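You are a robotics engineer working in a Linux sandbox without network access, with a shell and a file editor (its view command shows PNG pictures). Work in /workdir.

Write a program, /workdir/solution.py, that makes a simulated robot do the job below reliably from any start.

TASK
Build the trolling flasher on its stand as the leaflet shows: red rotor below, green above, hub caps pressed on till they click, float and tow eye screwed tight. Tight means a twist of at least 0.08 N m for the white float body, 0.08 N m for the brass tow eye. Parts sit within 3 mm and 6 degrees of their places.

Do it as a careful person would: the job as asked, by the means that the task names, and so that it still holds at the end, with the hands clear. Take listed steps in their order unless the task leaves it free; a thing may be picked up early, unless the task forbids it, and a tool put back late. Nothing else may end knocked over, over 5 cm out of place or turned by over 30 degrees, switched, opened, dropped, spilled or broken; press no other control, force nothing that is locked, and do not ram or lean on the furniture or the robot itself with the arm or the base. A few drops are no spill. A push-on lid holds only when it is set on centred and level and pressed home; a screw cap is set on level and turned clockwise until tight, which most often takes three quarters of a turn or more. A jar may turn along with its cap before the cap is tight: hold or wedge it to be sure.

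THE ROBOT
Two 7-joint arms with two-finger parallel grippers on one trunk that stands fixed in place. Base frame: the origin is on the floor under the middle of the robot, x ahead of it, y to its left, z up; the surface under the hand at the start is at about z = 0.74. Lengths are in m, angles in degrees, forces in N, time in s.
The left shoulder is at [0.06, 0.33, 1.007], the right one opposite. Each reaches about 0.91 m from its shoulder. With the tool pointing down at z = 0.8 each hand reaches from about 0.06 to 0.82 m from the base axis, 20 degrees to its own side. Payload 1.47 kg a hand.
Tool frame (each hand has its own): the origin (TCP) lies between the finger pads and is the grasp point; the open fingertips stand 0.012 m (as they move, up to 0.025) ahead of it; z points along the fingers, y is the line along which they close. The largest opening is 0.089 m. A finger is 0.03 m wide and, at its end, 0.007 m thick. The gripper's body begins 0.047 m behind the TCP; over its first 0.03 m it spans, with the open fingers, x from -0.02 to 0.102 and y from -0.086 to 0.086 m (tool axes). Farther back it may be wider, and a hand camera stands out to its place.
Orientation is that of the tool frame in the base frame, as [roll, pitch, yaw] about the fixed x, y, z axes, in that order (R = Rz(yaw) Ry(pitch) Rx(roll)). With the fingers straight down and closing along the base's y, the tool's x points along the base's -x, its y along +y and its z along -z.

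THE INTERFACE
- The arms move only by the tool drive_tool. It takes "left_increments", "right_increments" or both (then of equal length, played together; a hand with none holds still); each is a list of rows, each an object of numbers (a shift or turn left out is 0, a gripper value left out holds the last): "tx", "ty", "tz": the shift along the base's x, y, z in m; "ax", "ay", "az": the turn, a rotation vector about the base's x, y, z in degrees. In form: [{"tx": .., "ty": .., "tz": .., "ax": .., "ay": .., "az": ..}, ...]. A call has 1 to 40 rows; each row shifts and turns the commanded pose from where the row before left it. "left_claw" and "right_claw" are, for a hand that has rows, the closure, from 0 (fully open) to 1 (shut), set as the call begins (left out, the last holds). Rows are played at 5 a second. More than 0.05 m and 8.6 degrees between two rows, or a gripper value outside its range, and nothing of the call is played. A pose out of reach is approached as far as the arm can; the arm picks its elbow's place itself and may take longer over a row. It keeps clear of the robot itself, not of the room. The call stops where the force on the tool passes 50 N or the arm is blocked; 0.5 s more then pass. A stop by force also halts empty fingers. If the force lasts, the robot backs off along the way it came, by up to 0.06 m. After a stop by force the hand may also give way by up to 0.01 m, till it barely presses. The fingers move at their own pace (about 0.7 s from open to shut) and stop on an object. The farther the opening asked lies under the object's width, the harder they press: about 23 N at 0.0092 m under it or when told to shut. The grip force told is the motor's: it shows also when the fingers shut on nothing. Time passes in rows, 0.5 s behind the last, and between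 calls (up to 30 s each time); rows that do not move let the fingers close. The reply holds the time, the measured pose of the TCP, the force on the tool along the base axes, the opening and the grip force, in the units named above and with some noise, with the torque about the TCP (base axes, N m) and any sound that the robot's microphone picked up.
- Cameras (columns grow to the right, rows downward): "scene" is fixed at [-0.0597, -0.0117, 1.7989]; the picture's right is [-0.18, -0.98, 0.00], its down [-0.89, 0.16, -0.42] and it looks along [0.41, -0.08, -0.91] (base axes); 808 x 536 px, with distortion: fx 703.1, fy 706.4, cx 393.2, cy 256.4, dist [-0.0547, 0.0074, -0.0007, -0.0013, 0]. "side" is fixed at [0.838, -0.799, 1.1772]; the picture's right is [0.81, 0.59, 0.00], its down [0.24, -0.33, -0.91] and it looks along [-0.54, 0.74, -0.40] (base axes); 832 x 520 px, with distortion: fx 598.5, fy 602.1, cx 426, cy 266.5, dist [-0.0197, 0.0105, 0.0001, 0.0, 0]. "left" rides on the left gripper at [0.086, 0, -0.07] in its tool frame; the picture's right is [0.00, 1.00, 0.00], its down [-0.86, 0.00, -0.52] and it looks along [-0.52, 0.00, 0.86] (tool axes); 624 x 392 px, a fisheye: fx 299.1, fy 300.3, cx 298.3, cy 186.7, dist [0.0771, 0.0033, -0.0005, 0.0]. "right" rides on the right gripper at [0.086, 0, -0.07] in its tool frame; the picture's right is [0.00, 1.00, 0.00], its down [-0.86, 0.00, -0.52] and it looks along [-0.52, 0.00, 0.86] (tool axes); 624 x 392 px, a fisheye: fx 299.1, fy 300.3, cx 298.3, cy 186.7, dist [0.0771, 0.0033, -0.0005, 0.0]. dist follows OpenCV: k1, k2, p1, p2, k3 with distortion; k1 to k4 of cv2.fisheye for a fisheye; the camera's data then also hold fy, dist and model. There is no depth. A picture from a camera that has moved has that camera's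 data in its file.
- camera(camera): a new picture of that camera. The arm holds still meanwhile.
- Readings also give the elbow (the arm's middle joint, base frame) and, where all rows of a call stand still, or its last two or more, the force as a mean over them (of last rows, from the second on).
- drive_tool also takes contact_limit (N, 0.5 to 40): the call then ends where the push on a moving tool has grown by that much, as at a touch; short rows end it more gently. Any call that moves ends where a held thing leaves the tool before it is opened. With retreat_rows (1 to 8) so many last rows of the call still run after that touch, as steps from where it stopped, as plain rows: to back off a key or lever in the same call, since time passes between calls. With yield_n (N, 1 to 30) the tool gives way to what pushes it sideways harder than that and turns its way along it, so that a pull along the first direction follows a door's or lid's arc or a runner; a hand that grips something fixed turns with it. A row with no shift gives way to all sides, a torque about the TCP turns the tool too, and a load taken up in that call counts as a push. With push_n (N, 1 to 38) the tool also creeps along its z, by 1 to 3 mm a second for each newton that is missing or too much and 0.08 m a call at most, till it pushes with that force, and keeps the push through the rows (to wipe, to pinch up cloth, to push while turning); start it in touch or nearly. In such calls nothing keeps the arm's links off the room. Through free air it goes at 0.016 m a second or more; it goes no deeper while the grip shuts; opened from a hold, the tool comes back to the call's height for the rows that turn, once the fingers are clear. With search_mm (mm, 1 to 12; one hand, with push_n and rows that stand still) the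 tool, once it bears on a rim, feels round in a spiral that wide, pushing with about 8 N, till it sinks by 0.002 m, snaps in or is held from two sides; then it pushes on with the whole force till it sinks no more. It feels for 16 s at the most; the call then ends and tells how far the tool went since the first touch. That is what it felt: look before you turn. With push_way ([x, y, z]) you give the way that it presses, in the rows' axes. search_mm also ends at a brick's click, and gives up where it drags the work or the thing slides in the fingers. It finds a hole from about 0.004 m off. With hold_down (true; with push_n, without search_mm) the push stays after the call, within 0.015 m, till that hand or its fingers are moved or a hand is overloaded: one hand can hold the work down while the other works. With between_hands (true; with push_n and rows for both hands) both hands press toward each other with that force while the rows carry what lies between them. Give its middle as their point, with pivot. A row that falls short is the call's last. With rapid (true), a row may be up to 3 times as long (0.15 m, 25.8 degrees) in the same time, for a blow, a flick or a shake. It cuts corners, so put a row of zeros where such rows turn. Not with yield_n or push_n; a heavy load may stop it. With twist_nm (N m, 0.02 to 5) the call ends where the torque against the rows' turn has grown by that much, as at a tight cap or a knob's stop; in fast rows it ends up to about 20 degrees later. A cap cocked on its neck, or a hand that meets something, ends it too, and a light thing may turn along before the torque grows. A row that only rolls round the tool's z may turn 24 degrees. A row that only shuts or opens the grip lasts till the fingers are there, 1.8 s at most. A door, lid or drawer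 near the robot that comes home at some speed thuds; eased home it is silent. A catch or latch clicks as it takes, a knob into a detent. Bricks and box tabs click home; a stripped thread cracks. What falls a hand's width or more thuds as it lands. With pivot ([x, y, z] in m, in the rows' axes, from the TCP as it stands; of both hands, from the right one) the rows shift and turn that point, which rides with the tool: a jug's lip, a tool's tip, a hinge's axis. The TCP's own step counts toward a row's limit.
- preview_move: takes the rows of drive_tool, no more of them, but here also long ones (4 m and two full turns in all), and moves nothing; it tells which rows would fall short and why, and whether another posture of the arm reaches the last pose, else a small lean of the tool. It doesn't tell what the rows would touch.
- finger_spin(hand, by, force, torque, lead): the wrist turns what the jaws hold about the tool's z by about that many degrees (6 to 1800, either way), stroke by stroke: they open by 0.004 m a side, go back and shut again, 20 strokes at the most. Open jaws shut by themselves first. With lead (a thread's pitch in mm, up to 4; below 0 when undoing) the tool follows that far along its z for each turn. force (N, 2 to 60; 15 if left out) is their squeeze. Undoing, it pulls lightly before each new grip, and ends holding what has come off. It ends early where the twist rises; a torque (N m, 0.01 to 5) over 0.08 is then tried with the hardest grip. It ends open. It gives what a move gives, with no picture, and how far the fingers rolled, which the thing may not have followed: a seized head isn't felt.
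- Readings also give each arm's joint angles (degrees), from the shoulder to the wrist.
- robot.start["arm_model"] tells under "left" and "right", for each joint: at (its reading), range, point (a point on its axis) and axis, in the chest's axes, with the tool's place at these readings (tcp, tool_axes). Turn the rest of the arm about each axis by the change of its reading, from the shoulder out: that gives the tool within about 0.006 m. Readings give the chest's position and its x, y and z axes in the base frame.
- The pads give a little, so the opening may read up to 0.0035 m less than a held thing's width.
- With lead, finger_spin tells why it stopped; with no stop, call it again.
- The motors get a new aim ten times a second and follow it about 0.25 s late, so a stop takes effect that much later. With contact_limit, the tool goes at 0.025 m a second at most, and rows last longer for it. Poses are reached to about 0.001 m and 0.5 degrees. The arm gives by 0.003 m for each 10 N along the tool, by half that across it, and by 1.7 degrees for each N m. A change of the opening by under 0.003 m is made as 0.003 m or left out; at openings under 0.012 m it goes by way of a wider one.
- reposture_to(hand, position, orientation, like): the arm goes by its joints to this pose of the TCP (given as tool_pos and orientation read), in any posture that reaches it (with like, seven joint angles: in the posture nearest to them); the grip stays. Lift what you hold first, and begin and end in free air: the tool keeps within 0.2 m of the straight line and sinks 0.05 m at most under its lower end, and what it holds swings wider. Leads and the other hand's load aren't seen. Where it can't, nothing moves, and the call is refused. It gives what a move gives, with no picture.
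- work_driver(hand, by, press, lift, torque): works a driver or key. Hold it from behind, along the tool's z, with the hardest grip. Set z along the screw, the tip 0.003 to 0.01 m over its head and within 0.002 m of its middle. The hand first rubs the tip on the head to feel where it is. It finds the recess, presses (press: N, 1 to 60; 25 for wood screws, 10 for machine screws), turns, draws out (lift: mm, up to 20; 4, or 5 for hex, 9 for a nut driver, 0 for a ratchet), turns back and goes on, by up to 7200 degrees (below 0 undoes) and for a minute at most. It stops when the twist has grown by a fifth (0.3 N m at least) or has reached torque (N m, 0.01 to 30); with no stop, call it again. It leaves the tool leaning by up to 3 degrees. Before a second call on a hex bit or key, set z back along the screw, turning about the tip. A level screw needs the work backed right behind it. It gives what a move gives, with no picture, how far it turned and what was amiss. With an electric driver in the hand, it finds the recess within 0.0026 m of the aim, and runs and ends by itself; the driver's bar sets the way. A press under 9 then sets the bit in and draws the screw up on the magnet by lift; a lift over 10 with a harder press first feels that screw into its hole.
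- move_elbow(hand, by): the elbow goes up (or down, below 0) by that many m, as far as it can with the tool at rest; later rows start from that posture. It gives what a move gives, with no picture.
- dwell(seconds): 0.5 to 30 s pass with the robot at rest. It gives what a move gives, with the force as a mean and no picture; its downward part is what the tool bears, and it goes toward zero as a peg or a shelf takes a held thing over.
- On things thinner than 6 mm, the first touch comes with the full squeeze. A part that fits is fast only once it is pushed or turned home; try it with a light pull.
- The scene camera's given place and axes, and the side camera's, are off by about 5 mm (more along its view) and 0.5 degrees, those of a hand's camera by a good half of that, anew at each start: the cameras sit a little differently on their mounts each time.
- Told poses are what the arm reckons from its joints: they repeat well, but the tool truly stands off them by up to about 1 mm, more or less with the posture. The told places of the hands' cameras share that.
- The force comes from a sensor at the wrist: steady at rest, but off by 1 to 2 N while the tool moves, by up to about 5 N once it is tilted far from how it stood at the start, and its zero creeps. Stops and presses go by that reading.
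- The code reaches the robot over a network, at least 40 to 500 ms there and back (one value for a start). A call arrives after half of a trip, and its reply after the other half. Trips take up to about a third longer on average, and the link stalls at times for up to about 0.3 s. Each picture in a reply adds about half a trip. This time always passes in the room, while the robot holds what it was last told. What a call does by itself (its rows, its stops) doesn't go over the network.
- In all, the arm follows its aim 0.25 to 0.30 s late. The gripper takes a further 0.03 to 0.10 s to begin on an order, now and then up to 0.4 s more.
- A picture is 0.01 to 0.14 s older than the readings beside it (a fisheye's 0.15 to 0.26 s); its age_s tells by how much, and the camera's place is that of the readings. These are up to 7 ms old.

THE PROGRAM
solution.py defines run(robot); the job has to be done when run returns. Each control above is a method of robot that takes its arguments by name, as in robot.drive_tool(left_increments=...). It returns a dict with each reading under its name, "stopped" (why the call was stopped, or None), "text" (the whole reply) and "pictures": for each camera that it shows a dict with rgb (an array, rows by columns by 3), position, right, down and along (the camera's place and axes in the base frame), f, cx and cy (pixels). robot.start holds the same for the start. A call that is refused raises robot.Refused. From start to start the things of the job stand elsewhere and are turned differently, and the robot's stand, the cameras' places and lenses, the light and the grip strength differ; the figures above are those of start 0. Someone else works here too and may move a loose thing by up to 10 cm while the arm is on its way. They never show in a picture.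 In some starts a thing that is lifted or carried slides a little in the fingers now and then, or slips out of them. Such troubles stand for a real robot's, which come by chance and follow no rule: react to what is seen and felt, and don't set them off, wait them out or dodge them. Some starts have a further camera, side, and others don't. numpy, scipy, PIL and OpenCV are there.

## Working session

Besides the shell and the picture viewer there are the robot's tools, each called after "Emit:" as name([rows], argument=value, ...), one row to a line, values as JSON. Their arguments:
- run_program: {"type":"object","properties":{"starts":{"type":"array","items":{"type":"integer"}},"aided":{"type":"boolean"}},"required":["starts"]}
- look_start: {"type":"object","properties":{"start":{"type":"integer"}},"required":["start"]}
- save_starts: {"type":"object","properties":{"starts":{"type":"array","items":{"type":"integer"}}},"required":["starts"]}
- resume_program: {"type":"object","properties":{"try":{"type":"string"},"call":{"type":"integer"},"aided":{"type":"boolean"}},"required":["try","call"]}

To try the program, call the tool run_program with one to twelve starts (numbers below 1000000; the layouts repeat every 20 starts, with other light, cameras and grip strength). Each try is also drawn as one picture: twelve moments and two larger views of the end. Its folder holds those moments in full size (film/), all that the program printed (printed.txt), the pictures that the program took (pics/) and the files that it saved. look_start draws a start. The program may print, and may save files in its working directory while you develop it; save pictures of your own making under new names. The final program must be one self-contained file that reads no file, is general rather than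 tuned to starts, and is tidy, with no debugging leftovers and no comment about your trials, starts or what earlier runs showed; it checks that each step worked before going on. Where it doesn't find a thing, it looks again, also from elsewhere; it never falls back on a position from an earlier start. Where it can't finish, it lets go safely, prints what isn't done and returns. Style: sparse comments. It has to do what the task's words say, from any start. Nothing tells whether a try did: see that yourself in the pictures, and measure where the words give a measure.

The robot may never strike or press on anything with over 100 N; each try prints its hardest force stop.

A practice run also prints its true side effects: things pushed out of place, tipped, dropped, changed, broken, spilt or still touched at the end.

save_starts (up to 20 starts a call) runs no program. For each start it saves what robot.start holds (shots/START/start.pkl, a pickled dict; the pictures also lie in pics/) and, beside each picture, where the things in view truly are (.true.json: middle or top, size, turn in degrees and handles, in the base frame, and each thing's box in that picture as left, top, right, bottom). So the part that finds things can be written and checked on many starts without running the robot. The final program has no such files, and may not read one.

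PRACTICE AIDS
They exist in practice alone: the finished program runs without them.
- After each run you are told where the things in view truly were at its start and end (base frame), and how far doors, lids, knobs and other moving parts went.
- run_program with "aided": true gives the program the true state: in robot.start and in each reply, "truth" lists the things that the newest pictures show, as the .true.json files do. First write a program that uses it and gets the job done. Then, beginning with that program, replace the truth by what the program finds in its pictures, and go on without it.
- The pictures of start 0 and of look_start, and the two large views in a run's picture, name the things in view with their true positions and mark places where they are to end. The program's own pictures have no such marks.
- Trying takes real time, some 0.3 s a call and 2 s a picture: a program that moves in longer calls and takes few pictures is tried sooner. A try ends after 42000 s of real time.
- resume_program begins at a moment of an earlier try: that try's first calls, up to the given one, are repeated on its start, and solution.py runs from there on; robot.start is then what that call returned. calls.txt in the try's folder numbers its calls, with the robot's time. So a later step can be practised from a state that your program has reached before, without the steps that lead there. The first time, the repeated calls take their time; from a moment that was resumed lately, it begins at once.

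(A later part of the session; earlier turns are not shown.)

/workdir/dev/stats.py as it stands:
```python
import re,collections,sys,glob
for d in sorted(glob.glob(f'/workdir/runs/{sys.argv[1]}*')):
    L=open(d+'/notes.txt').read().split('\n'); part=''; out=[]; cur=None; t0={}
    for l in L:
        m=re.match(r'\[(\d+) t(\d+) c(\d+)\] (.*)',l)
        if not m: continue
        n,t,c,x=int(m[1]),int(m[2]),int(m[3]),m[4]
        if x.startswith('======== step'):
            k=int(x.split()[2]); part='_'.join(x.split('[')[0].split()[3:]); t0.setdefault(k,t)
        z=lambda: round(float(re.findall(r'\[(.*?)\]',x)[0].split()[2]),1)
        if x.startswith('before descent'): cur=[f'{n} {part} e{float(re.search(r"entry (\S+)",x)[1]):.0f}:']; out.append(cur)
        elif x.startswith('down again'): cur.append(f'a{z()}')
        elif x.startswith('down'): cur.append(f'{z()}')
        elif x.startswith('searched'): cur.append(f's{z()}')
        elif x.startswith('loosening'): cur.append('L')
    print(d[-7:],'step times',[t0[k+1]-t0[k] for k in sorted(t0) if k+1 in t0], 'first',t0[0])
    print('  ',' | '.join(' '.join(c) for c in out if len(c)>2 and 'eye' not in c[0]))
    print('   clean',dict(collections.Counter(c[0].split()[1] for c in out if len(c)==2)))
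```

```bash
cd /workdir; cat src/d_view.py src/e_fit.py; cat dev/mk.sh dev/devtools.py dev/logwrap.py
```

```text
# ------------------------------------------------------------------ vision

LUMA_CHROMA = np.array([[0.3, 0.5, 0.2], [1.0, -1.0, 0.0], [0.35, 0.35, -0.7]], np.float32)


# Colours as lines in the plane of log(red / green) and log(blue / green), with the mat's colour as the reference.
MAT_TINT = np.array([-0.14, -0.16, 4.58], np.float32)
TINTS = {MAT: [(-0.16, -0.16), (-0.1, -0.16)],
         GREY: [(0.02, -0.02), (0.12, -0.15)],
         WOOD: [(0.18, -0.3), (0.28, -0.43)],
         GREEN: [(-0.27, -0.3), (-1.2, -0.75), (-0.6, -1.2), (-0.2, -0.45)],
         RED: [(0.6, -0.12), (1.6, -0.25), (1.4, -0.7), (0.75, -0.25)],
         PINK: [(0.38, 0.02), (0.8, 0.22), (1.5, 0.55)],
         GOLD: [(0.15, -0.7), (0.2, -1.7), (0.48, -1.5), (0.33, -0.7)],
         ORANGE: [(0.5, -0.5), (0.8, -0.9)]}


def tint_table():
    grid = np.stack(np.meshgrid(*[(np.arange(256) - 128) / 64] * 2, indexing='ij'), -1)
    far = np.full((256, 256, HOLE + 1), 99.0)
    for colour, line in TINTS.items():
        for a, b in itertools.pairwise(np.array(line)):
            s = np.clip((grid - a) @ (b - a) / norm(b - a) ** 2, 0, 1)
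            far[..., colour] = np.minimum(far[..., colour], np.linalg.norm(grid - a - s[..., None] * (b - a), axis=2))
    share = np.exp((far.min(2, keepdims=True) - far) / 0.025)
    return (share / share.sum(2, keepdims=True)).astype(np.float32)


TINT_TABLE = tint_table()


def tints(rgb):
    log = np.log(cv2.GaussianBlur(rgb.astype(np.float32), (0, 0), 0.6) + 8)
    return np.dstack([log[..., 0] - log[..., 1], log[..., 2] - log[..., 1], log[..., 1]])


def colour_cast(images):
    t = np.vstack([tints(rgb)[::4, ::4].reshape(-1, 3) for rgb in images])
    mat = (t[:, 0] < -0.04) & (t[:, 0] > -0.35) & (np.abs(t[:, 1] + 0.16) < 0.15) & (t[:, 2] > 3.8)
    return np.median(t[mat], 0) - MAT_TINT if mat.sum() > 200 else np.zeros(3, np.float32)


def sample(image, uv):
    flat = uv.reshape(-1, 1, 2).astype(np.float32)
    flat = np.pad(flat, ((0, -len(flat) % 64), (0, 0), (0, 0))).reshape(-1, 64, 2)
    out = cv2.remap(image, flat, None, cv2.INTER_LINEAR, borderMode=cv2.BORDER_REPLICATE)
    return out.reshape(-1, *image.shape[2:])[:uv.size // 2].reshape(*uv.shape[:-1], *image.shape[2:])


class View:
    """A picture with the camera's pose. `hands` and `blockers` are (shape, pose) pairs known to stand in it."""

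    def __init__(self, picture, cast=0.0):
        axes = np.array([picture['right'], picture['down'], picture['along']], float).T
        self.T = pose(Rotation.from_matrix(axes).as_matrix(), picture['position'])
        self.focal = np.array([picture['f'], picture['fy']], float)
        self.centre = np.array([picture['cx'], picture['cy']], float)
        self.dist = np.array(picture['dist'], float)
        self.fisheye = picture['model'] == 'fisheye'
        self.rgb = np.asarray(picture['rgb'])
        self.size = np.array(self.rgb.shape[1::-1])
        self.signal = cv2.GaussianBlur(self.rgb.astype(np.float32), (0, 0), 0.5) @ LUMA_CHROMA.T
        self.cast, self.hands, self.blockers, self.trim = cast, [], [], np.zeros(3)
        self.claimed = np.zeros(self.rgb.shape[:2], np.uint16)

    def codes(self):
        t = tints(self.rgb) - self.cast
        t = t * [64, 64, 255 / 0.4] + [128.5, 128.5, -3.6 * 255 / 0.4]
        glare = np.minimum(self.rgb[..., 0] - 222.0, self.rgb[..., 1] - 185.0) * 12
        return np.clip(np.dstack([t, glare]), 0, 255).astype(np.uint8)

    def share(self, colours, at=...):
        """How far pixels belong to the colours. Glare counts as brass."""
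        a, b, light, glare = np.moveaxis(self.codes[at], -1, 0)
        pale = np.equal(colours, PALE)
        share = TINT_TABLE[a, b, np.where(pale, GREY, colours)] * np.where(pale, light / np.float32(255), 1)
        return np.maximum(share, np.equal(colours, GOLD) * glare / np.float32(255))

    def free(self, colours, at=...):
        return self.claimed[at] >> colours & 1 == 0

    @property
    def eye(self):
        return self.T[:3, 3]

    def stretch(self, t):
        k, s = self.dist, t * t
        if self.fisheye:
            return 1 + s * (k[0] + s * (k[1] + s * (k[2] + s * k[3])))
        return 1 + s * (k[0] + s * k[1])

    def project(self, points):
        q = (points - self.eye) @ self.T[:3, :3]
        r = np.hypot(q[..., 0], q[..., 1]) + 1e-12
        t = np.arctan2(r, q[..., 2])
        t = np.minimum(t, 1.6) if self.fisheye else np.tan(np.minimum(t, 1.0))
        return q[..., :2] * (t * self.stretch(t) / r)[..., None] * self.focal + self.centre

    def rays(self, uv):
        xy = (np.asarray(uv, float) - self.centre) / self.focal
        r = np.hypot(xy[..., 0], xy[..., 1]) + 1e-12
        t = r
        for _ in range(10):
            t = r / self.stretch(t)
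        t = t if self.fisheye else np.arctan(t)
        return np.concatenate([xy * (np.sin(t) / r)[..., None], np.cos(t)[..., None]], -1) @ self.T[:3, :3].T

    def on_level(self, uv, z):
        ray = self.rays(uv)
        return self.eye + ray * ((z - self.eye[2]) / np.minimum(ray[..., 2], -1e-3))[..., None]

    def shows(self, points, margin=3, sunk=0.8 * MM):
        uv = self.project(points)
        ok = ((uv > margin) & (uv < self.size - 1 - margin)).all(-1)
        for shape, T in self.hands + self.blockers:
            eye, local = apply(inv(T), self.eye), apply(inv(T), points)
            near = ok & (np.linalg.norm(np.cross(unit(local - eye), shape.middle - eye), axis=1) < shape.radius)
            if near.any():
                ok[near] = ~shape.hides(eye, local[near], -sunk)
        return ok

    def cover(self, shape, T, samples=1500):
        """Pixels that the shape covers, its colour there, and the area (square mm) that each stands for."""
        uv = self.project(apply(T, shape.vertices))
        size = norm(apply(T, shape.middle) - self.eye) / self.focal[0]
        step = max(1, round(shape.radius / size / math.sqrt(samples)))
        low, high = np.maximum(uv.min(0) - 2, 0) // step * step, np.minimum(uv.max(0) + 3, self.size)
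        uv = np.mgrid[int(low[0]):max(int(high[0]), int(low[0])):step, int(low[1]):max(int(high[1]), int(low[1])):step]
        uv = uv.reshape(2, -1).T
        rays = self.rays(uv)
        depths = shape.depths(apply(inv(T), self.eye), rays @ T[:3, :3])
        i = np.flatnonzero(np.isfinite(depths.min(1)))
        i = i[self.shows(self.eye + rays[i] * depths[i].min(1)[:, None])]
        return uv[i], shape.colours[depths[i].argmin(1)], (step * size / MM) ** 2

    def agreement(self, uv, colours):
        u, v = np.clip(uv[..., 0], 0, self.size[0] - 1), np.clip(uv[..., 1], 0, self.size[1] - 1)
        counts = self.free(colours, (v, u)) & (u == uv[..., 0]) & (v == uv[..., 1])
        return counts * (2 * self.share(colours, (v, u)) - 1)

    def claim(self, shape, T):
        """Marks the shape's pixels as explained."""
        for vertices, colour in shape.solids:
            points = apply(T, vertices)
            if ((points - self.eye) @ self.T[:3, 2]).min() > 0.01:
                mask = np.zeros(self.rgb.shape[:2], np.uint8)
                hull = cv2.convexHull(self.project(points).round().astype(np.int32))
                cv2.polylines(cv2.fillConvexPoly(mask, hull, 1), [hull], True, 1, 4)
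                for c in {PINK: (PINK, RED), GREY: (GREY, PALE), PALE: (PALE, GOLD), ORANGE: (ORANGE, GOLD)}.get(colour, (colour,)):
                    self.claimed[mask > 0] |= 1 << c


class Outline:
    """The edges of a shape that a view shows, and where the picture has them."""

    def __init__(self, view, shape, T):
        eye = apply(inv(T), view.eye)
        ray = unit(shape.edge - eye)
        f1, f2 = (ray * shape.n1).sum(1), (ray * shape.n2).sum(1)
        limb = f1 * f2 < 0
        i = np.flatnonzero(limb | (shape.sharp & (np.maximum(f1, f2) < -0.12)))
        i = i[np.abs((ray[i] * shape.along[i]).sum(1)) < 0.95]
        i = i[~shape.hides(eye, shape.edge[i])]
        self.possible = shape.weight[i].sum()
        i = i[view.shows(apply(T, shape.edge[i]))]
        side = unit(np.cross(shape.along[i], ray[i]))
        side *= np.where((side * (shape.n1[i] + shape.n2[i])).sum(1) < 0, -1, 1)[:, None]
        self.view, self.index = view, i
        self.points, self.side = shape.edge[i], side
        self.colour, self.weight = shape.edge_colour[i], shape.weight[i]
        self.outer = limb[i] & ~shape.hides(eye, self.points + side * 0.7 * MM, 1.0)
        self.uv = view.project(apply(T, self.points))
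        self.tangent = unit(view.project(apply(T, self.points + shape.along[i] * 0.1 * MM)) - self.uv)
        self.across = self.tangent[:, ::-1] * [1, -1]
        step = ((view.project(apply(T, self.points + side * 0.1 * MM)) - self.uv) * self.across).sum(1)
        self.across *= np.sign(step)[:, None]
        self.scale = np.abs(step) / (0.1 * MM)

    def measure(self, reach):
        """Sets each point's offset (pixels) to the likeliest edge within reach, and that edge's strength."""
        s = np.arange(-reach - 1.5, reach + 1.6, 0.5)
        line = self.uv[:, None] + self.across[:, None] * s[:, None]
        colours = sum(sample(self.view.signal, line + k * self.tangent[:, None]) for k in (-1, 0, 1)) / 3
        slope = np.linalg.norm(colours[:, 3:] - colours[:, :-3], axis=2) / (0.4 + colours[:, 2:-1, 0] / 200)
        s = (s[3:] + s[:-3])[1:-1] / 2
        before, here, after = slope[:, :-2], slope[:, 1:-1], slope[:, 2:]
        merit = np.where((here >= before) & (here > after), np.sqrt(here), 0) * np.exp(-(s / reach) ** 2)
        k = merit.argmax(1)
        n = np.arange(len(k))
        a, b, c = before[n, k], here[n, k], after[n, k]
        self.offset = s[k] + np.clip(0.25 * (a - c) / np.minimum(a - 2 * b + c, -1e-6), -0.3, 0.3)
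        self.strength = np.where(merit[n, k] > 0, np.clip((b - 3) / 15, 0, 1), 0)

    def search(self, reach):
        """Sets the offsets by the one shift of the whole outline that lays it best on edges."""
        s = np.arange(-1.5 * reach - 2, 1.5 * reach + 2.1, 0.5)
        colours = sample(self.view.signal, self.uv[:, None] + self.across[:, None] * s[:, None])
        slope = np.linalg.norm(colours[:, 3:] - colours[:, :-3], axis=2) / (0.4 + colours[:, 2:-1, 0] / 200)
        shifts = np.mgrid[-reach:reach + 1, -reach:reach + 1].reshape(2, -1).T
        offsets = shifts @ self.across.T
        found = np.clip((slope - 3) / 15, 0, 1)[np.arange(len(slope)), ((offsets - s[0] - 0.5) * 2).astype(int)]
        merit = found @ (self.weight * np.where(self.outer | (self.colour == HOLE), 1, 0.5))
        best = (merit * (1 - 0.1 * (shifts ** 2).sum(1) / reach ** 2)).argmax()
        self.offset, self.strength = offsets[best], found[best]



def refine(shape, T, views, reaches=(6, 4, 3, 2, 2), slack=(20, 20, 20, 40, 40, 40), axes=None, play=0.0,
           pivot=None, inner=0.6):
    """Moves the pose until the shape's edges lie on those of the pictures.

    `slack` is how far (mm, degrees) it may be off, along and about `axes`;
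    `play` is how far (mm) the cameras may disagree with each other.
    """
    start, count = T, len(views)
    pivot = shape.middle if pivot is None else pivot
    A = np.kron(np.eye(2), np.eye(3) if axes is None else axes)
    prior = A @ np.diag(1 / (np.array(slack) * np.repeat([MM, np.pi / 180], 3)) ** 2) @ A.T
    offsets = np.zeros((count, 3))
    for reach in reaches:
        middle = apply(T, pivot)
        rows, misses, weights = [], [], []
        for k, view in enumerate(views):
            line = Outline(view, shape, shifted(T, offsets[k]))
            if len(line.uv) < 4:
                continue
            (line.search if reach > 6 else line.measure)(reach)
            side = line.side @ T[:3, :3].T
            J = np.zeros((len(side), 6 + 3 * count))
            J[:, :3] = J[:, 6 + 3 * k:9 + 3 * k] = side
            J[:, 3:6] = np.cross(apply(T, line.points) - middle, side)
            rows.append(J * line.scale[:, None])
            misses.append(line.offset)
            weights.append(line.weight * line.strength * np.where(line.outer, 1.0, inner))
        if not rows:
            break
        J, miss, weight = np.vstack(rows), np.concatenate(misses), np.concatenate(weights)
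        P = np.eye(6 + 3 * count) / (max(play, 1e-3) * MM) ** 2
        P[:6, :6] = prior
        away = np.r_[middle - apply(start, pivot), np.radians(turn_of(T @ inv(start))), offsets.ravel()]
        x = np.zeros(len(P))
        for width in (0.6, 0.3, 0.2):
            w = weight / (1 + ((miss - J @ x) / (width * reach)) ** 2) ** 2 / 0.8 ** 2
            x = np.linalg.solve((J.T * w) @ J + P, (J.T * w) @ miss - P @ away)
        T = shifted(turned(T, turn(np.degrees(x[3:6])), middle), x[:3])
        offsets += x[6:].reshape(-1, 3)
    return T, offsets


MOUNT = pose(Rotation.from_euler('xyz', [-31.14, 0, 90], degrees=True).as_matrix(), [0.0863, 0, -0.0705])
KNUCKLES = Shape([(box((-20, 20), (-90, 90), (-47, -21)), GREY)], spacing=20)


def calibrate(views, opening):
    """Where a hand's camera truly sits in the tool frame, from the open fingers in its pictures."""
    view = copy.copy(views[0])
    view.signal = sum(v.signal for v in views) / len(views)
    view.T, view.hands, view.blockers = MOUNT, [], [(KNUCKLES, np.eye(4))]
    fingers = finger_shape(opening)
    line = Outline(view, fingers, np.eye(4))
    points, across = line.points[line.outer][::2], line.across[line.outer][::2]
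    best = np.zeros(3)
    for step, probe in ((2 * MM, 4), (0.5 * MM, 1.5)):
        shifts = best + step * box(*[range(-4, 5)] * 3)
        uv = view.project(points + shifts[:, None])
        contrast = sample(view.signal, uv + probe * across)[..., 0] - sample(view.signal, uv - probe * across)[..., 0]
        best = shifts[contrast.clip(-5, 15).mean(1).argmax()]
    T = refine(fingers, pose(None, best), [view], (3, 2, 2, 1.5), (3, 3, 3, 0.25, 0.25, 0.25), pivot=view.eye, inner=0)[0]
    return inv(T) @ MOUNT


#!/bin/bash
cd /workdir; dev/build.sh; cat dev/sol.py "$@" dev/logwrap.py > solution.py; python -m pyflakes solution.py 2>/dev/null | head; python -c "import solution"


# ---- development only
import pickle as _pickle, time as _time, traceback as _tb, os as _os
_state = {'n': 0, 'time': 0, 'file': None, 'shown': 0}
_NAMED = {**{'kind ' + n: k for n, k in KINDS.items()}, **{'shape ' + n: k.shape for n, k in KINDS.items()},
          'STAND': STAND, 'TRAY': TRAY, 'KEEL_TRAY': KEEL_TRAY}


class _P(_pickle.Pickler):
    def persistent_id(self, o):
        if isinstance(o, (Kind, Shape)):
            return next((n for n, x in _NAMED.items() if x is o), None)


class _U(_pickle.Unpickler):
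    def persistent_load(self, n):
        return _NAMED[n]

    def find_class(self, module, name):
        return globals()[name] if name in ('Thing', 'Room') else super().find_class(module, name)


def _plain(o):
    if isinstance(o, (Thing, Room)): return ('@' + type(o).__name__, _plain(o.__dict__))
    if isinstance(o, dict): return {k: _plain(v) for k, v in o.items()}
    if isinstance(o, (list, tuple)): return type(o)(_plain(v) for v in o)
    return o


def _rich(o):
    if isinstance(o, tuple) and len(o) == 2 and isinstance(o[0], str) and o[0].startswith('@'):
        x = object.__new__(globals()[o[0][1:]]); x.__dict__.update(_rich(o[1])); return x
    if isinstance(o, dict): return {k: _rich(v) for k, v in o.items()}
    if isinstance(o, (list, tuple)): return type(o)(_rich(v) for v in o)
    return o


def save_state(f, o):
    with open(f, 'wb') as h: _P(h).dump(_plain(o))


def load_state(f):
    with open(f, 'rb') as h: return _rich(_U(h).load())


def note(*what):
    with np.printoptions(precision=2, suppress=True, linewidth=200):
        text = f"[{_state['n']} t{_state['time']:.0f} c{_time.process_time():.0f}] " + ' '.join(str(round(float(w), 2) if isinstance(w, (float, np.floating)) else w) for w in what)
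    text = text.replace('np.float64', '')
    text = __import__('re').sub(r'(\.\d\d)\d+', r'\1', text)
    text = ' '.join(text.split(' ')) if '\n' in text else ' '.join(text.split())
    if _state['file']:
        with open(_state['file'], 'a') as f: print(text, file=f)
    elif _os.environ.get('NOTES'): print(text)


def _crop(c, T, half, n, items, gamma=0.75):
    a = unit(T - c.eye); up = Z if abs(a[2]) < 0.97 else -c.T[:3, 1]; r = unit(np.cross(a, up)); d = np.cross(a, r)
    g = np.linspace(-half, half, n); A, B = np.meshgrid(g, g)
    uv = c.project(T + A.reshape(-1, 1) * r + B.reshape(-1, 1) * d).reshape(n, n, 2).astype(np.float32)
    im = (255 * (cv2.remap(c.rgb, uv[..., 0], uv[..., 1], cv2.INTER_CUBIC) / 255.) ** gamma).astype(np.uint8)
    for k, (shape, S) in enumerate(items):
        o = Outline(c, shape, S); P = apply(S, o.points) - c.eye; P = P * (norm(T - c.eye) / (P @ a))[:, None] + c.eye - T
        for p in P:
            x, y = (p @ r + half) / (2 * half) * (n - 1), (p @ d + half) / (2 * half) * (n - 1)
            cv2.circle(im, (int(x * 16), int(y * 16)), 10, [(0, 255, 255), (255, 255, 0), (255, 255, 255)][k % 3], -1, cv2.LINE_AA, 4)
    return im


def show(name, views, items, centre, half=0.04, n=300):
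    if not _state['file']: return
    im = np.hstack([_crop(v, centre, half, n, items) for v in views])
    cv2.putText(im, f"{_state['n']} {name}", (2, 12), 0, 0.45, (255, 255, 255))
    _state['shown'] += 1
    cv2.imwrite(f"show_{_state['n']:04d}_{_state['shown']:03d}_{name.replace(' ', '_')}.jpg", im[..., ::-1], [cv2.IMWRITE_JPEG_QUALITY, 92])


def checkpoint(job):
    note('======== step', len(job.tower.parts), job.tower.wanted.name, [h.name for h in job.hands if h.held])
    if _state['file']:
        save_state(f"state_{_state['n']:04d}.pkl", dict(room=job.room, loose=job.loose, parts=job.tower.parts, surveys=job.surveys, extra={k: getattr(job, k) for k in ('surveyed', 'setbacks', 'misses', 'fastened', 'offered', 'undone')},
                   hands={h.name: {k: getattr(h, k) for k in ('mount', 'cast', 'bias', 'held', 'grip', 'width', 'sets', 'told', 'q', 'opening', 'sent', 'tried', 'since')} for h in job.hands}))


def resumed(make, robot):
    if not robot.start.get('time', 1) or not _os.path.exists('/workdir/tmp/resume.txt'):
        return make(robot)
    import glob
    name, n = open('/workdir/tmp/resume.txt').read().split()
    now, robot.start = robot.start, _pickle.load(open(f'/workdir/shots/{int(name.split("start")[1].split("_")[0]) % 20}/start.pkl', 'rb'))
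    with open(f'/workdir/runs/{name}/log.pkl', 'rb') as f:
        first = _pickle.load(f)[2]
    if 'arm_model' in first: robot.start = first
    job, state = make(robot), load_state(f'/workdir/runs/{name}/state_{int(n):04d}.pkl')
    job.room = job.tower.room = state['room']
    job.loose, job.tower.parts, job.surveys = state['loose'], state['parts'], state['surveys']
    job.__dict__.update(state.get('extra', {'surveyed': True}))
    for h in job.hands: h.__dict__.update({'sent': state['hands'][h.name]['told'], **state['hands'][h.name]})
    job.rig.call('dwell', seconds=0.5)
    return job


# ---- development only


class _Logged:
    def __init__(self, robot):
        self.robot, self.Refused, self.start = robot, robot.Refused, robot.start
        self.file = open('log.pkl', 'wb')
        self.n = 0
        self.keep('start', {}, robot.start)

    def keep(self, name, args, reply):
        if isinstance(reply, dict):
            reply = dict(reply)
            if 'pictures' in reply:
                reply['pictures'] = {k: {a: b for a, b in v.items() if a != 'rgb'} for k, v in reply['pictures'].items()}
        _pickle.dump((name, args, reply, _time.process_time()), self.file)
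        self.file.flush()

    def __getattr__(self, name):
        def call(**args):
            try:
                reply = getattr(self.robot, name)(**args)
            except self.robot.Refused as e:
                self.keep(name, args, str(e))
                self.n += 1
                raise
            self.keep(name, args, reply)
            self.n += 1
            if isinstance(reply, dict) and 'time' in reply:
                _state['time'] = reply['time']
            _state['n'] = self.n
            return reply
        return call


_run = run


def run(robot):
    _state['file'] = 'notes.txt'
    try:
        _run(_Logged(robot))
    except Exception:
        note(_tb.format_exc())
        print(_tb.format_exc()[-700:])
    import resource
    print('cpu', round(_time.process_time()), 'calls', _state['n'], 'MB', resource.getrusage(0).ru_maxrss // 1024)
```

```bash
cd /workdir; cat dev/mock.py; cat dev/aims.py; cat dev/nt.sh; python dev/stats.py 012 | head -120
```

```text
import sys; sys.path.insert(0,'/workdir/dev')
from util import *
import sol, copy, os
RGB={RED:(150,35,30),GREEN:(35,110,55),PINK:(190,70,105),GOLD:(160,125,35),ORANGE:(200,110,50),PALE:(185,178,168),GREY:(48,46,44),WOOD:(170,135,92),MAT:(80,94,79)}
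class Refused(Exception): pass
class Mock:
    Refused=Refused
    def __init__(s,n,seed=0):
        s.start=pickle.load(open(f'/workdir/shots/{n}/start.pkl','rb')); s.room,s.things=load_state(f'/workdir/tmp/world{n}.pkl')
        keep=[]
        for k in KINDS.values(): keep+=sorted([t for t in s.things if t.kind is k],key=lambda t:-t.merit)[:sum(a==k.name for a,_ in STEPS)]
        s.things=keep
        s.chain={h:x.chain for h,x in Rig(s).hands.items()}; s.rng=np.random.default_rng(seed)
        s.q={h:np.array(s.start[h+'_joint angles']) for h in HANDS}; s.T={h:toolpose(s.start,h) for h in HANDS}
        s.o={h:88.9 for h in HANDS}; s.held={h:None for h in HANDS}; s.t=0; s.n=0; s.pics=0; s.rays={}; s.turns={}; s.slip=float(os.environ.get('SLIP',0)); s.slide=float(os.environ.get('SLIDE',0)); s.mover=float(os.environ.get('MOVE',0))
    def reply(s,stopped=None,**k):
        s.n+=1; sol._state['n']=s.n; sol._state['time']=s.t
        r={'stopped':stopped,'text':'','time':s.t}
        for h in HANDS:
            r.update({h+'_tool_pos':s.T[h][:3,3].copy(),h+'_orientation':Rotation.from_matrix(s.T[h][:3,:3]).as_euler('xyz',degrees=True),h+'_joint angles':s.q[h].copy(),
                      h+'_opening':s.o[h]*MM,h+'_wrist_force':np.zeros(3),h+'_moment':np.zeros(3),h+'_grasp_force':0})
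        return {**r,**k}
    def put(s,h,T):
        s.T[h]=T
        if s.held[h]: s.held[h][0].T=T@s.held[h][1]
    def audit(s,h,what):
        held=[x[0] for x in s.held.values() if x]; o=OTHER[h]
        sp=Space(s.room,bodies_of(t for t in s.things if t not in held))
        st=Stance(s.chain[h],s.T[h],s.q[h],s.o[h]); so=Stance(s.chain[o],s.T[o],s.q[o],s.o[o])
        c=min(sp.of_bodies(st.bodies,0.005),apart(st.bodies,so.bodies,0.005),Space(s.room,[],[so]).of_arms(st,0.005)+0.01)
        if c<-0.8*MM: print('  HIT',s.n,h,what,round(c/MM,1))
    def floor(s,h):
        t=s.held[h][0]; low=apply(t.T,t.shape.vertices)[:,2].min()
        if norm((t.T[:3,3]-s.room.stand[:3,3])[:2])<0.025 and t.T[2,2]>0.98:
            hs=[z for n,z in STEPS if n==t.kind.name and not (t.kind.sort=='bead' and any(x is not t and x.kind is t.kind and abs(x.T[2,3]+0.006*x.T[2,2]-0.006-TABLE-z*MM)<0.003 and norm((x.T-s.room.stand)[:2,3])<0.01 for x in s.things))]
            return t.T[2,3]-TABLE-(min(hs)+1*(t.kind.sort in('float','eye')))*MM
        return s.room.support(apply(t.T,t.shape.vertices)).min()
    def drive_tool(s,**k):
        h=next(h for h in HANDS if h+'_increments' in k); rows=k[h+'_increments']; assert 1<=len(rows)<=40; stopped=None
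        if h+'_claw' in k:
            o=88.9*(1-k[h+'_claw']); s.t+=0.6
            if s.held[h] and o>s.o[h]+1:
                if not s.held[OTHER[h]]:
                    t=s.held[h][0]; f=s.floor(h); t.T=shifted(t.T,-Z*f)
                s.held[h]=None
            if o<s.o[h] and not s.held[h]:
                for t in s.things:
                    p=apply(inv(s.T[h])@t.T,t.shape.cloud)/MM; tip=finger_tip(o); p=p[(abs(p[:,0])<14.7)&(p[:,2]<tip-1.2)&(p[:,2]>tip-40)&(abs(p[:,1])<s.o[h]/2)]
                    if len(p)>2 and np.ptp(p[:,1])>o:
                        o=np.ptp(p[:,1])+0.1
                        if not s.held[OTHER[h]]: t.T=shifted(t.T,-s.T[h][:3,1]*(p[:,1].max()+p[:,1].min())/2*MM)
                        s.held[h]=(t,inv(s.T[h])@t.T); break
            if not(s.held[h] and o<s.o[h]-20 and False): s.o[h]=o
        for r in rows:
            d=np.array([r.get(a,0) for a in('tx','ty','tz','ax','ay','az')],float); assert norm(d[:3])<=0.05 and (norm(d[3:])<=8.6 or norm(d[3:])<=24 and abs(unit(d[3:])@s.T[h][:3,2])>0.999),d
            T=pose(turn(d[3:])@s.T[h][:3,:3],s.T[h][:3,3]+d[:3]); q,c=s.chain[h].descend(s.q[h][None],T[None]); s.t+=0.2
            if gap(s.chain[h].forward(q)[0][0],T)[0]>0.006: print('  REACH',s.n,h); break
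            s.q[h]=q[0]; s.put(h,T); s.audit(h,'rows')
            if s.held[h] and 'contact_limit' in k and d[2]<0 and s.floor(h)<0: s.put(h,shifted(T,-Z*s.floor(h))); stopped="touch row's line"; break
            if s.held[h] and 'twist_nm' in k:
                t=s.held[h][0]; s.turns[id(t)]=s.turns.get(id(t),0)-d[5]
                if s.turns[id(t)]>300: stopped="twist row's line"; break
            if norm(d[:3])>0.005 and s.trouble(h): stopped='the held thing left the tool'; break
        s.t+=0.6; return s.reply(stopped,**({'heard':'snap'} if stopped and k.get('contact_limit',0)>25 else {}))
    def scatter(s,t,xy):
        ups=[*t.kind.ups,*({'vane':[unit([-0.2,0.28,0.94]),unit([-0.1,0.95,0.28])],'float':[unit([0.99,0,-0.14])]}.get(t.kind.sort,[]))]; up=ups[s.rng.integers(len(ups))]
        sp=Space(s.room,bodies_of(x for x in s.things if x is not t))
        for r in np.arange(0,0.3,0.002):
            p=np.r_[xy+s.rng.normal(size=2)*r,TABLE]
            for z in (0,0.012):
                R=turn(Z*s.rng.uniform(0,360))@swing(up,Z); T=pose(R,p+Z*(z-((t.shape.vertices-t.shape.middle)@up).min())-R@t.shape.middle); P=apply(T,t.shape.cloud)
                if sp.of_points(P).min()>-0.2*MM and s.room.allows(P).all() and s.room.support(apply(T,t.shape.middle)[None]*[1,1,0]+[0,0,TABLE+z+0.001])[0]<0.002 and p[0]>0.25:
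                    t.T=T; t.lie='free'; print('  scatter',s.n,t.kind.name,t.core.round(3),round(angle(T[:3,2],Z))); return
    def trouble(s,h):
        if s.rng.random()<s.mover:
            free=[t for t in s.things if norm((t.T-s.room.stand)[:2,3])>0.03 and all(not x or x[0] is not t for x in s.held.values())]
            if free:
                t=min(free,key=lambda t:norm(t.core-s.T[h][:3,3])); s.scatter(t,t.core[:2]+s.rng.normal(size=2)*0.04)
        if not s.held[h] or s.held[OTHER[h]]: return False
        t,G=s.held[h]
        if s.floor(h)<0.015 or norm((t.T-s.room.stand)[:2,3])<0.006: return False
        if s.rng.random()<s.slide:
            G=shifted(turned(G,turn(Y*s.rng.normal()*10),Z*0.018),np.array([s.rng.normal()*2,0,abs(s.rng.normal())*2])*MM); s.held[h]=(t,G); s.put(h,s.T[h]); print('  slide',s.n,t.kind.name)
        if s.rng.random()<s.slip:
            s.held[h]=None; s.o[h]=0; s.scatter(t,t.core[:2]); return True
    def reposture_to(s,hand,position,orientation,like):
        a,b=s.q[hand],np.array(like); s.t+=1.1+abs(a-b).max()/55
        for f in np.linspace(0,1,12)[1:-1]:
            s.q[hand]=a+f*(b-a); s.put(hand,s.chain[hand].forward(s.q[hand][None])[0][0]); s.audit(hand,'swing')
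        s.q[hand]=b; s.put(hand,pose(Rotation.from_euler('xyz',orientation,degrees=True).as_matrix(),np.array(position)+s.rng.normal(size=3)*0.0003)); return s.reply('the held thing left the tool' if s.trouble(hand) else None)
    def finger_spin(s,hand,**k):
        if s.held[hand]:
            s.put(hand,shifted(s.T[hand],-Z*(s.floor(hand)+0.004))); s.held[hand]=None; s.o[hand]+=8
        s.t+=10; return s.reply('tight')
    def dwell(s,seconds): s.t+=seconds; return s.reply()
    def camera(s,camera):
        p=dict(s.start['pictures'][camera]); s.pics+=1; s.t+=0.25
        if camera in HANDS:
            C=s.T[camera]@MOUNT; p.update(position=C[:3,3],right=C[:3,0],down=C[:3,1],along=C[:3,2])
        v=View(p); W,H=v.size
        if camera not in s.rays: s.rays[camera]=(v.rays(np.dstack(np.meshgrid(np.arange(W),np.arange(H))))@v.T[:3,:3]).astype(np.float32)
        rays=s.rays[camera]@v.T[:3,:3].T.astype(np.float32); depth=np.where(rays[...,2]<-0.01,(TABLE-v.eye[2])/np.minimum(rays[...,2],-0.01),9); im=np.zeros((H,W,3),np.float32)+RGB[MAT]
        P=v.eye+rays*depth[...,None]; im[(s.room.heights[Ground.cells(P)]>TABLE)|(depth>2)]=(170,160,150)
        for shape,T in s.room.fixtures+bodies_of(s.things)+[b for h in HANDS for b in gripper(s.T[h],s.o[h])[:2 if h==camera else 3]]:
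            eye=apply(inv(T),v.eye); ends=np.r_[shape.starts,len(shape.planes)]
            for k,(V,c) in enumerate(shape.solids):
                V=apply(T,V)
                if ((V-v.eye)@v.T[:3,2]).min()<0.02: continue
                uv=v.project(np.vstack([V,(V+np.roll(V,1,0))/2,(V+np.roll(V,2,0))/2])); lo=np.maximum(uv.min(0)-6,0).astype(int); hi=np.minimum(uv.max(0)+7,v.size).astype(int)
                if (hi<=lo).any(): continue
                box_=np.s_[lo[1]:hi[1],lo[0]:hi[0]]; r=rays[box_]@T[:3,:3].astype(np.float32); pl=shape.planes[ends[k]:ends[k+1]].astype(np.float32)
                sl=r@pl[:,:3].T; t=-(pl[:,:3]@eye.astype(np.float32)+pl[:,3])/np.where(sl==0,1e-9,sl); e=np.where(sl<0,t,0); i=e.argmax(-1); e=e.max(-1); hit=(e<np.where(sl<0,9,t).min(-1))&(e<depth[box_])&(e>0)
                n=pl[i[hit],:3]; col=np.array(RGB[c])*(0.75+0.3*(n@T[:3,:3].T)@unit([0.4,0.25,0.9]))[:,None]
                pt=eye+r[hit]*e[hit][:,None]
                for loop,side in shape.rims:
                    L=loop*MM; ins=(abs((pt-L[0])@side)<1e-4)&(np.cross(np.roll(L,1,0)-L,pt[:,None]-L)@side*np.sign(np.cross(L[-1]-L[0],L.mean(0)-L[0])@side)>0).all(1); col[ins]*=0.4
                im[box_][hit]=col; depth[box_][hit]=e[hit]
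        p['rgb']=(cv2.GaussianBlur(im,(0,0),0.6)+s.rng.normal(size=im.shape)*1.5).clip(0,255).astype(np.uint8); s.n+=1
        return {'pictures':{camera:p},'stopped':None}
if __name__=='__main__':
    import os,shutil
    for n in map(int,sys.argv[1:]):
        d=f'/workdir/tmp/mock{n}'; shutil.rmtree(d,ignore_errors=True); os.makedirs(d); os.chdir(d); sol._state['file']='notes.txt'
        if not os.environ.get('SHOW'): sol.show=lambda *a,**k:None
        m=Mock(n,int(os.environ.get('SEED',0))); job=Job(m); t0=time.process_time()
        if not os.environ.get('SURVEY'):
            def survey():
                job.room=job.tower.room=job.room or copy.deepcopy(m.room,{id(x):x for x in(TRAY,KEEL_TRAY)}); job.surveys+=1; job.surveyed=True
                job.loose=[Thing(t.kind,t.T.copy(),t.lie,t.merit) for t in m.things if norm((t.T-m.room.stand)[:2,3])>0.025]
            job.survey=survey
            for h in job.hands: T=perch(0.42,0.38*h.side,0.97); h.reposture(T,h.chain.posture(T))
        print('start',n,end=' ')
        job.build(); print('  sim',round(m.t),'calls',m.n,'pics',m.pics,'cpu',round(time.process_time()-t0))
        os.system('grep -h SETBACK notes.txt | head -12')
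import sys,re; sys.path[:0]=['/workdir/dev','/workdir']
from util import *
import sol
OLD=[16,48,60,72,72,72,72,84,94,138,150,162,162,162,162,174,184,196]
NAMES={'keel':'keel','bead':'bead','red hub':'red rotor','green hub':'green rotor','red vane':'red leaf','green vane':'green leaf','red cap':'red hub cap','green cap':'green hub cap'}
MID={'keel':(0,0,43.5),'bead':(0,0,6),'hub':(0,0,12),'cap':(0,0,5.2),'vane':(37.25,0,1.8)}
class Fake:
    Refused=Exception
def job_at(R,n):
    """A Job in the state of the last checkpoint before call n, with that call's readings."""
    rb=Fake(); rb.start=R.L[0][2]; job=Job(rb); st=R.state(n)
    job.room=job.tower.room=st['room']; job.loose,job.tower.parts=st['loose'],st['parts']; job.__dict__.update(st.get('extra',{}))
    if R.dir.split('/')[-1]<'013':
        for k,p in enumerate(job.tower.parts): p.T=shifted(p.T,Z*(STEPS[k][1]-OLD[k])*MM)
    for h in job.hands: h.__dict__.update(st['hands'][h.name]); h.read(R.reading(n))
    for h in job.hands: h.sent=h.told
    return job
def feed(R,job,ns):
    """Makes the hands' next looks return the pictures of these calls."""
    q={}
    for n in ns: q[R.L[n][1]['camera']]=n
    def camera(camera): return {'pictures':{camera:withrgb(R.L[q[camera]][2]['pictures'][camera])}}
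    job.rig.robot.camera=camera
    for h in job.hands: h.read(R.reading(ns[0])); h.sent=h.told
def episodes(name):
    """Lists of the calls at which the aims of one set_on ended."""
    out=[]; prev=''
    for l in open(f'/workdir/runs/{name}/notes.txt'):
        m=re.match(r'\[(\d+) .*?\] (\S+)',l)
        if not m: continue
        if m[2].startswith('====='): out.append([])
        if m[2]=='grip' and prev=='sight': out[-1].append(int(m[1]))
        if m[2] not in('slid?','spun?'): prev=m[2]
    return [e for e in out if e]
def truth_at(R,n): return next(x[2]['truth'] for x in R.L[n::-1] if isinstance(x[2],dict) and 'truth' in x[2])
def error(R,n,job,hand,D):
    tr=truth_at(R,n); k=hand.held
    def near(name,P):
        c=[np.array(t['centre']) for t in tr if NAMES.get(name,'?') in t['name']]
        c=min(c,key=lambda c:norm(c-P)) if c else None
        return c if c is not None and norm(c-P)<0.012 else None
    if k.sort not in MID: return None
    P=apply(hand.T@hand.grip,np.array(MID[k.sort])*MM); t=near(k.name,P)
    if t is None: return None
    refs=[job.tower.last('hub')] if k.sort=='vane' else [p for p in job.tower.head() if p.kind.sort in('keel','bead','hub','cap')] or job.tower.parts[-1:]
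    es=[]
    for p in refs:
        if p.kind.sort in MID:
            Q=apply(D@p.T,np.array(MID[p.kind.sort])*MM); u=near(p.kind.name,Q)
            if u is not None: es.append(Q-u)
    if not es:
        u=[np.array(x['centre']) for x in tr if 'stand' in x['name']][0]; z=job.tower.top(); Q=apply(D,np.r_[job.room.stand[:2,3],z]); es=[Q-np.r_[u[:2],z]]
    return (P-t)/MM,np.mean(es,0)/MM
if __name__=='__main__':
    res=[]
    for name in sys.argv[2:]:
        R=Run(name)
        for ep in episodes(name):
            job=job_at(R,ep[0]); hand=next(h for h in job.hands if h.held); D=None
            for i,n in enumerate(ep[:2]):
                feed(R,job,[n-1,n]); g=hand.grip
                try: D,views=job.aim(hand,D)
                except Setback as e: print(name,n,hand.held.name,e); break
                res.append(dict(run=name,n=n,i=i,kind=hand.held.name,step=len(job.tower.parts),err=error(R,n,job,hand,D),D=D,grip=hand.grip,before=g,tool=hand.T,trim=views[1].trim,
                    dz=(apply(D,np.r_[job.room.stand[:2,3],job.tower.top()])[2]-job.tower.top())/MM))
    pickle.dump(res,open(f'/workdir/tmp/aims_{sys.argv[1]}.pkl','wb'))
#!/bin/bash
# nt.sh RUN lo hi [width]
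awk -F'[][ ]' -v lo=$2 -v hi=$3 '{n=$2+0} n>=lo && n<=hi' /workdir/runs/$1/notes.txt | grep -v "making way\|posture off\|slid?\|spun?\|reposture ref\|by way of\|=====\|at grasp\|before descent" | sed 's/ c[0-9]*\]/]/; s/; the commanded pose.*measured one//; s/the force on the tool changed.*/touch/; s/(\(left\|right\) hand)//' | cut -c1-${4:-140}
_start0 step times [67, 46, 65, 71, 41, 43, 59, 43, 594, 51, 44, 46, 38, 231, 192, 52, 84] first 41
   102 red_hub e43: 36.8 s36.8 a36.7 L | 223 red_vane e10: 10.8 s1.9 a1.9 | 489 bead e67: 61.2 s0.5 a0.5 | 665 green_vane e10: 9.9 s9.6 a8.5 | 673 green_vane e10: 4.9 s0.1 a-1.8 | 826 bead e21: 14.6 s14.2 a13.6 L
   clean {'keel': 1, 'bead': 1, 'red_vane': 3, 'red_cap': 1, 'float': 1, 'green_hub': 1, 'green_vane': 3, 'green_cap': 1}
_start1 step times [59, 38, 58, 52, 34, 226, 36, 50, 466, 59, 39, 37, 41, 60, 55, 137, 46] first 33
   75 bead e55: 49.2 s0.6 a0.6 | 104 red_hub e43: 37.2 s-0.1 a-0.2 | 196 red_vane e10: 13.2 s13.2 a13.2 | 205 red_vane e10: 14.2 s13.8 a13.5 | 215 red_vane e10: 15.9 s15.6 a15.6 | 351 red_cap e19: 19.5 s13.6 a13.6 L | 583 bead e67: 59.7 s59.9 a60.0 L
   clean {'keel': 1, 'red_vane': 4, 'float': 1, 'green_hub': 1, 'green_vane': 4, 'green_cap': 1, 'bead': 1, 'eye': 1}
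start10 step times [56, 38, 47, 31, 28, 30, 49, 42, 476, 48, 129, 31, 33, 30, 36, 41, 40] first 30
   73 bead e55: 49.5 s1.1 a1.1 | 100 red_hub e43: 37.1 s0.5 a0.4 | 445 bead e67: 65.3 s-0.1 a-0.1 | 521 green_hub e55: 49.0 s48.5 a48.5 L
   clean {'keel': 1, 'red_vane': 4, 'red_cap': 1, 'float': 1, 'green_vane': 4, 'green_cap': 1, 'bead': 1}
start13 step times [59, 46, 32, 40, 117, 30, 155, 68, 441, 55, 48, 55, 36, 66, 34, 43, 61] first 32
   75 bead e55: 55.8 s0.9 a0.6 | 350 red_cap e19: 13.1 s13.8 a13.2 L | 602 green_hub e55: 48.5 s-0.2 a-0.3 | 797 bead e21: 13.9 s13.9 a13.8 L
   clean {'keel': 1, 'red_hub': 1, 'red_vane': 4, 'float': 1, 'bead': 1, 'green_vane': 4, 'green_cap': 1}
_start4 step times [61, 51, 42, 32, 53, 60, 167, 63, 513, 185, 56, 35, 31, 39, 64, 153, 150] first 35
   73 bead e55: 49.2 s49.2 a48.4 L | 101 red_hub e43: 37.3 s25.7 a26.1 L | 331 red_cap e19: 13.1 s13.1 a13.4 L | 568 bead e67: 63.1 s63.1 a62.9 L | 628 bead e67: 65.5 s65.5 a65.5 | 636 bead e67: 55.1 s-0.3 a-0.6 | 665 green_hub e55: 48.4 s48.1 a48.1 L | 812 green_cap e31: 30.8 s30.9 a30.8 | 820 green_cap e31: 31.2 s31.4 a31.1 | 828 green_cap e31: 31.4 s31.5 a31.5 | 842 green_cap e31: 24.4 s1.9 a1.8 | 914 bead e21: 14.1 s14.0 a14.1 L
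   clean {'keel': 1, 'red_vane': 4, 'float': 1, 'green_vane': 4}
_start7 step times [66, 95, 44, 48, 37, 91, 601, 62, 566, 161, 206, 41, 41, 335, 77, 77, 192] first 40
   86 bead e55: 49.6 s0.9 a0.9 | 362 red_vane e10: 8.7 s8.1 a8.2 | 371 red_vane e10: 5.5 s4.5 a4.6 L | 554 red_cap e19: 13.4 s2.3 a2.3 | 595 float e9: 6.1 s5.6 a5.6 | 920 green_hub e55: 54.6 s54.9 a54.6 | 928 green_hub e55: 49.3 s49.6 a49.5 L | 1237 green_cap e31: 25.2 s25.5 a25.2 L | 1333 bead e21: 14.5 s14.5 a14.6 L
   clean {'keel': 1, 'red_hub': 1, 'red_vane': 4, 'bead': 1, 'green_vane': 4}
```

```bash
cd /workdir; ls runs | tail -12; dev/nt.sh 012_start10 690 870 150 | head -90
```

```text
009_start5
010_start2
010_start5
011_start2
011_start4
011_start5
012_start0
012_start1
012_start10
012_start13
012_start4
012_start7
[691 t1212] down [-0.17 0.69 0.91] [-1.3 0.7 4.8]
[695 t1215] on tower bead [0.36 0.28 0.16] [ 2.42 -1.47 17.44] 0.95 0.67
[699 t1220] examined eye flat 476.24 moved [-0.23 -1.54 0.02] tilt 0.11 0.12 0.93 0.45
[699 t1220] plan 0.67 right width 4.0 q 0.4 lean 0.12 set model
[701 t1224] last look [ 0.25 -0.7 0.31] 0.06 0.93 0.57
[704 t1229] shut 4.0 of 4.0 [-0.9 0.1 1.2] 25.7
[712 t1239] sight [ 0.49 -0.61 3.94] [0.17 0.17 0.13] apart [-1.14 1.02 -1.23] 0.97 0.6
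[712 t1239] grip right [-0.58 -0.53 -1.73] [-0.31 1.25 0.03] judge 0.58 0.61 opening 4.0
[712 t1239] SETBACK Setback the eye is not to be made out in the fingers
[715 t1244] sight [ 0.51 -0.66 3.76] [0.2 0.1 0.11] apart [-1.29 1.51 -1.24] 0.96 0.61
[715 t1244] grip right [-1.07 -0.53 -1.45] [-0. 2. 0.1] judge 0.58 0.59 opening 4.0
[715 t1244] SETBACK Setback the eye is not to be made out in the fingers
[718 t1254] put down [ 0.33 -0.27 0.75] up [0. 0. 1.] drop 1.0 [ 0.29 -0.05 -0.5 ]
[724 t1260] sight [0.62 0.77 3.03] [-0.05 0.79 -0.1 ] apart [-0.74 -0.46 -0.95] 0.95 0.58
[724 t1260] on tower eye [-1.05 -0.93 -1.3 ] [-0.67 0.98 31.77] 0.0 0.15
[729 t1268] examined eye flat 480.66 moved [-0.81 0.26 -0.4 ] tilt 0.28 0.12 0.94 0.53
[729 t1268] plan 0.59 right width 4.0 q 0.4 lean 0.12 set model
[731 t1271] last look [ 0.11 -0.06 -0.04] 0.16 0.94 0.63
[734 t1277] shut 4.0 of 4.0 [-0.6 0.3 0.8] 25.7
[741 t1286] sight [ 0.12 -1.21 3.62] [0.16 0.21 0.25] apart [-1.19 1.16 -1.35] 0.96 0.6
[741 t1286] grip right [-1.33 -0.49 -2.29] [0.02 4.22 0.3 ] judge 0.6 0.61 opening 4.0
[741 t1286] SETBACK Setback the eye is not to be made out in the fingers
[743 t1286] sight [ 0.04 -1.36 3.77] [0.14 0.13 0.24] apart [-1.02 1.44 -1.15] 0.96 0.61
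[743 t1286] grip right [-0.32 -0.35 -2.33] [0.82 1.63 1.32] judge 0.56 0.55 opening 4.0
[743 t1286] SETBACK Setback the eye is not to be made out in the fingers
[746 t1302] put down [ 0.33 -0.27 0.75] up [0. 0. 1.] drop 1.0 [ 0.06 -0.02 -0.49]
[752 t1308] sight [0.36 0.19 3.1 ] [-0.05 0.76 0.07] apart [-0.4 -0.55 -0.66] 0.95 0.58
[752 t1308] on tower eye [-0.91 -0.29 -1.06] [ 2.69 0.26 32.92] 0.0 0.19
[757 t1318] examined eye flat 504.86 moved [ 0.33 0.37 -0.34] tilt 0.1 0.05 0.95 0.48
[757 t1318] plan 0.58 right width 4.0 q 0.4 lean 0.05 set model
[759 t1323] last look [-0.66 -0.14 0.05] 0.25 0.92 0.72
[762 t1328] shut 4.0 of 4.0 [-0.3 0.4 0.8] 25.7
[769 t1337] sight [ 0.31 -1.56 3.96] [0. 0.28 0.15] apart [-2.53 1.86 -1.25] 0.96 0.6
[769 t1337] grip right [-0.69 -0.51 -1.15] [-0.17 0.06 0.42] judge 0.55 0.58 opening 4.0
[769 t1337] SETBACK Setback the eye is not to be made out in the fingers
[772 t1342] sight [ 0.15 -1.62 3.83] [0.15 0.15 0.19] apart [-1.58 1.49 -1.37] 0.96 0.6
[772 t1342] grip right [-1.53 -0.53 -1.6 ] [0.19 2.89 0.26] judge 0.57 0.55 opening 4.0
[772 t1342] SETBACK Setback the eye is not to be made out in the fingers
[775 t1355] put down [ 0.33 -0.27 0.75] up [0. 0. 1.] drop 1.0 [ 0.22 -0.45 -0.53]
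[781 t1362] sight [-0.59 0.33 2.68] [-0.14 0.79 0.06] apart [ 0.48 -0.94 0.19] 0.95 0.58
[781 t1362] on tower eye [-1.05 -0.41 -1.04] [ 2.01 1.08 32.46] 0.0 0.17
[786 t1370] examined eye flat 416.11 moved [-0.45 0.93 -0.4 ] tilt 0.1 0.04 0.87 0.31
[786 t1370] plan 0.62 right width 4.0 q 0.4 lean 0.04 set model
[788 t1374] last look [ 0.22 0.54 -0.1 ] 0.23 0.92 0.72
[791 t1379] shut 4.0 of 4.0 [0.1 0.3 1.5] 25.7
[797 t1388] sight [ 1.11 -1.82 4.04] [0.15 0.17 0.11] apart [-1.32 1.53 -1.54] 0.96 0.6
[797 t1388] grip right [-0.06 -0.36 0.14] [0.45 1.97 1.02] judge 0.63 0.6 opening 4.0
[800 t1396] sight [ 0.49 -1.79 3.55] [0.05 0.5 0.04] apart [-0.21 1.46 -0.81] 0.95 0.58
[800 t1396] grip right [-1. 0.05 -0.01] [-0.36 2.69 0.53] judge 0.62 0.6 opening 4.0
[802 t1401] stopped right stopped in row 8 : touch
[802 t1401] down [-0.66 -0.46 6.7 ] [0.5 0.1 0.9]
[803 t1418] searched [-1.4 0.96 6.52] [0. 0.4 4.9]
[804 t1420] stopped right stopped in row 3 : touch
[804 t1420] down again [-0.97 0.61 6.62] [0.3 0.2 1.2]
[808 t1421] sight [ 0.29 -1.32 4.36] [0.11 0.39 0.22] apart [-0.66 1.74 -1.6 ] 0.95 0.57
[808 t1421] grip right [ 0.9 0.24 -0.56] [-0.1 1.5 0.11] judge 0.65 0.54 opening 4.0
[810 t1426] stopped right stopped in row 8 : touch
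[810 t1426] down [0.68 0.24 6.11] [0.3 0. 1. ]
[811 t1443] searched [-0.46 2.34 5.73] [-0.6 0. 4.9]
[812 t1445] stopped right stopped in row 3 : touch
[812 t1445] down again [-0.14 2.32 5.73] [0. 0. 0.5]
[813 t1452] stroke 0 90.0 0.03 [-0.5 0.8 3.9] 4.0 [342.3 11.27 992. ]
[818 t1475] stroke 1 90.0 0.01 [-0.6 1.2 2.7] 4.0 [342.9 11.37 991.2 ]
[823 t1497] stroke 2 90.0 0.02 [-0.7 1.1 4.5] 4.0 [343. 12.27 991.9 ]
[828 t1519] stroke 3 90.0 0.0 [-0.4 0.3 4.5] 4.0 [342.6 11.47 991.7 ]
[833 t1544] stroke 4 90.0 0.01 [-0.7 1.5 3.7] 4.0 [343.2 11.77 991.7 ]
[838 t1568] stroke 5 90.0 0.04 [-0.8 0.8 4.1] 4.0 [343.1 12.17 991.8 ]
[843 t1589] stroke 6 90.0 0.0 [-0.6 0.5 4.1] 4.0 [343.5 12.17 991.9 ]
[848 t1610] stroke 7 90.0 0.0 [-0.9 0.5 3.9] 4.0 [343.4 12.77 991.9 ]
[852 t1626] stopped right stopped in row 24 : the torque grew by the amount asked [-1.1 -0.1 1.7] [ 0.01 -0.1 -0.03]
[853 t1628] stopped right stopped in row 3 : the torque grew by the amount asked [-0.6 0. 1.4] [-0.04 -0.02 -0.02]
[853 t1628] tightening -20.63 -0.0 [-0.6 0. 1.4] 4.0
[857 t1630] on tower eye [-0.51 0.52 2.81] [ 0.06 2.37 21.28] 0.71 0.74
[857 t1630] SETBACK Lost the eye is not in its place
```

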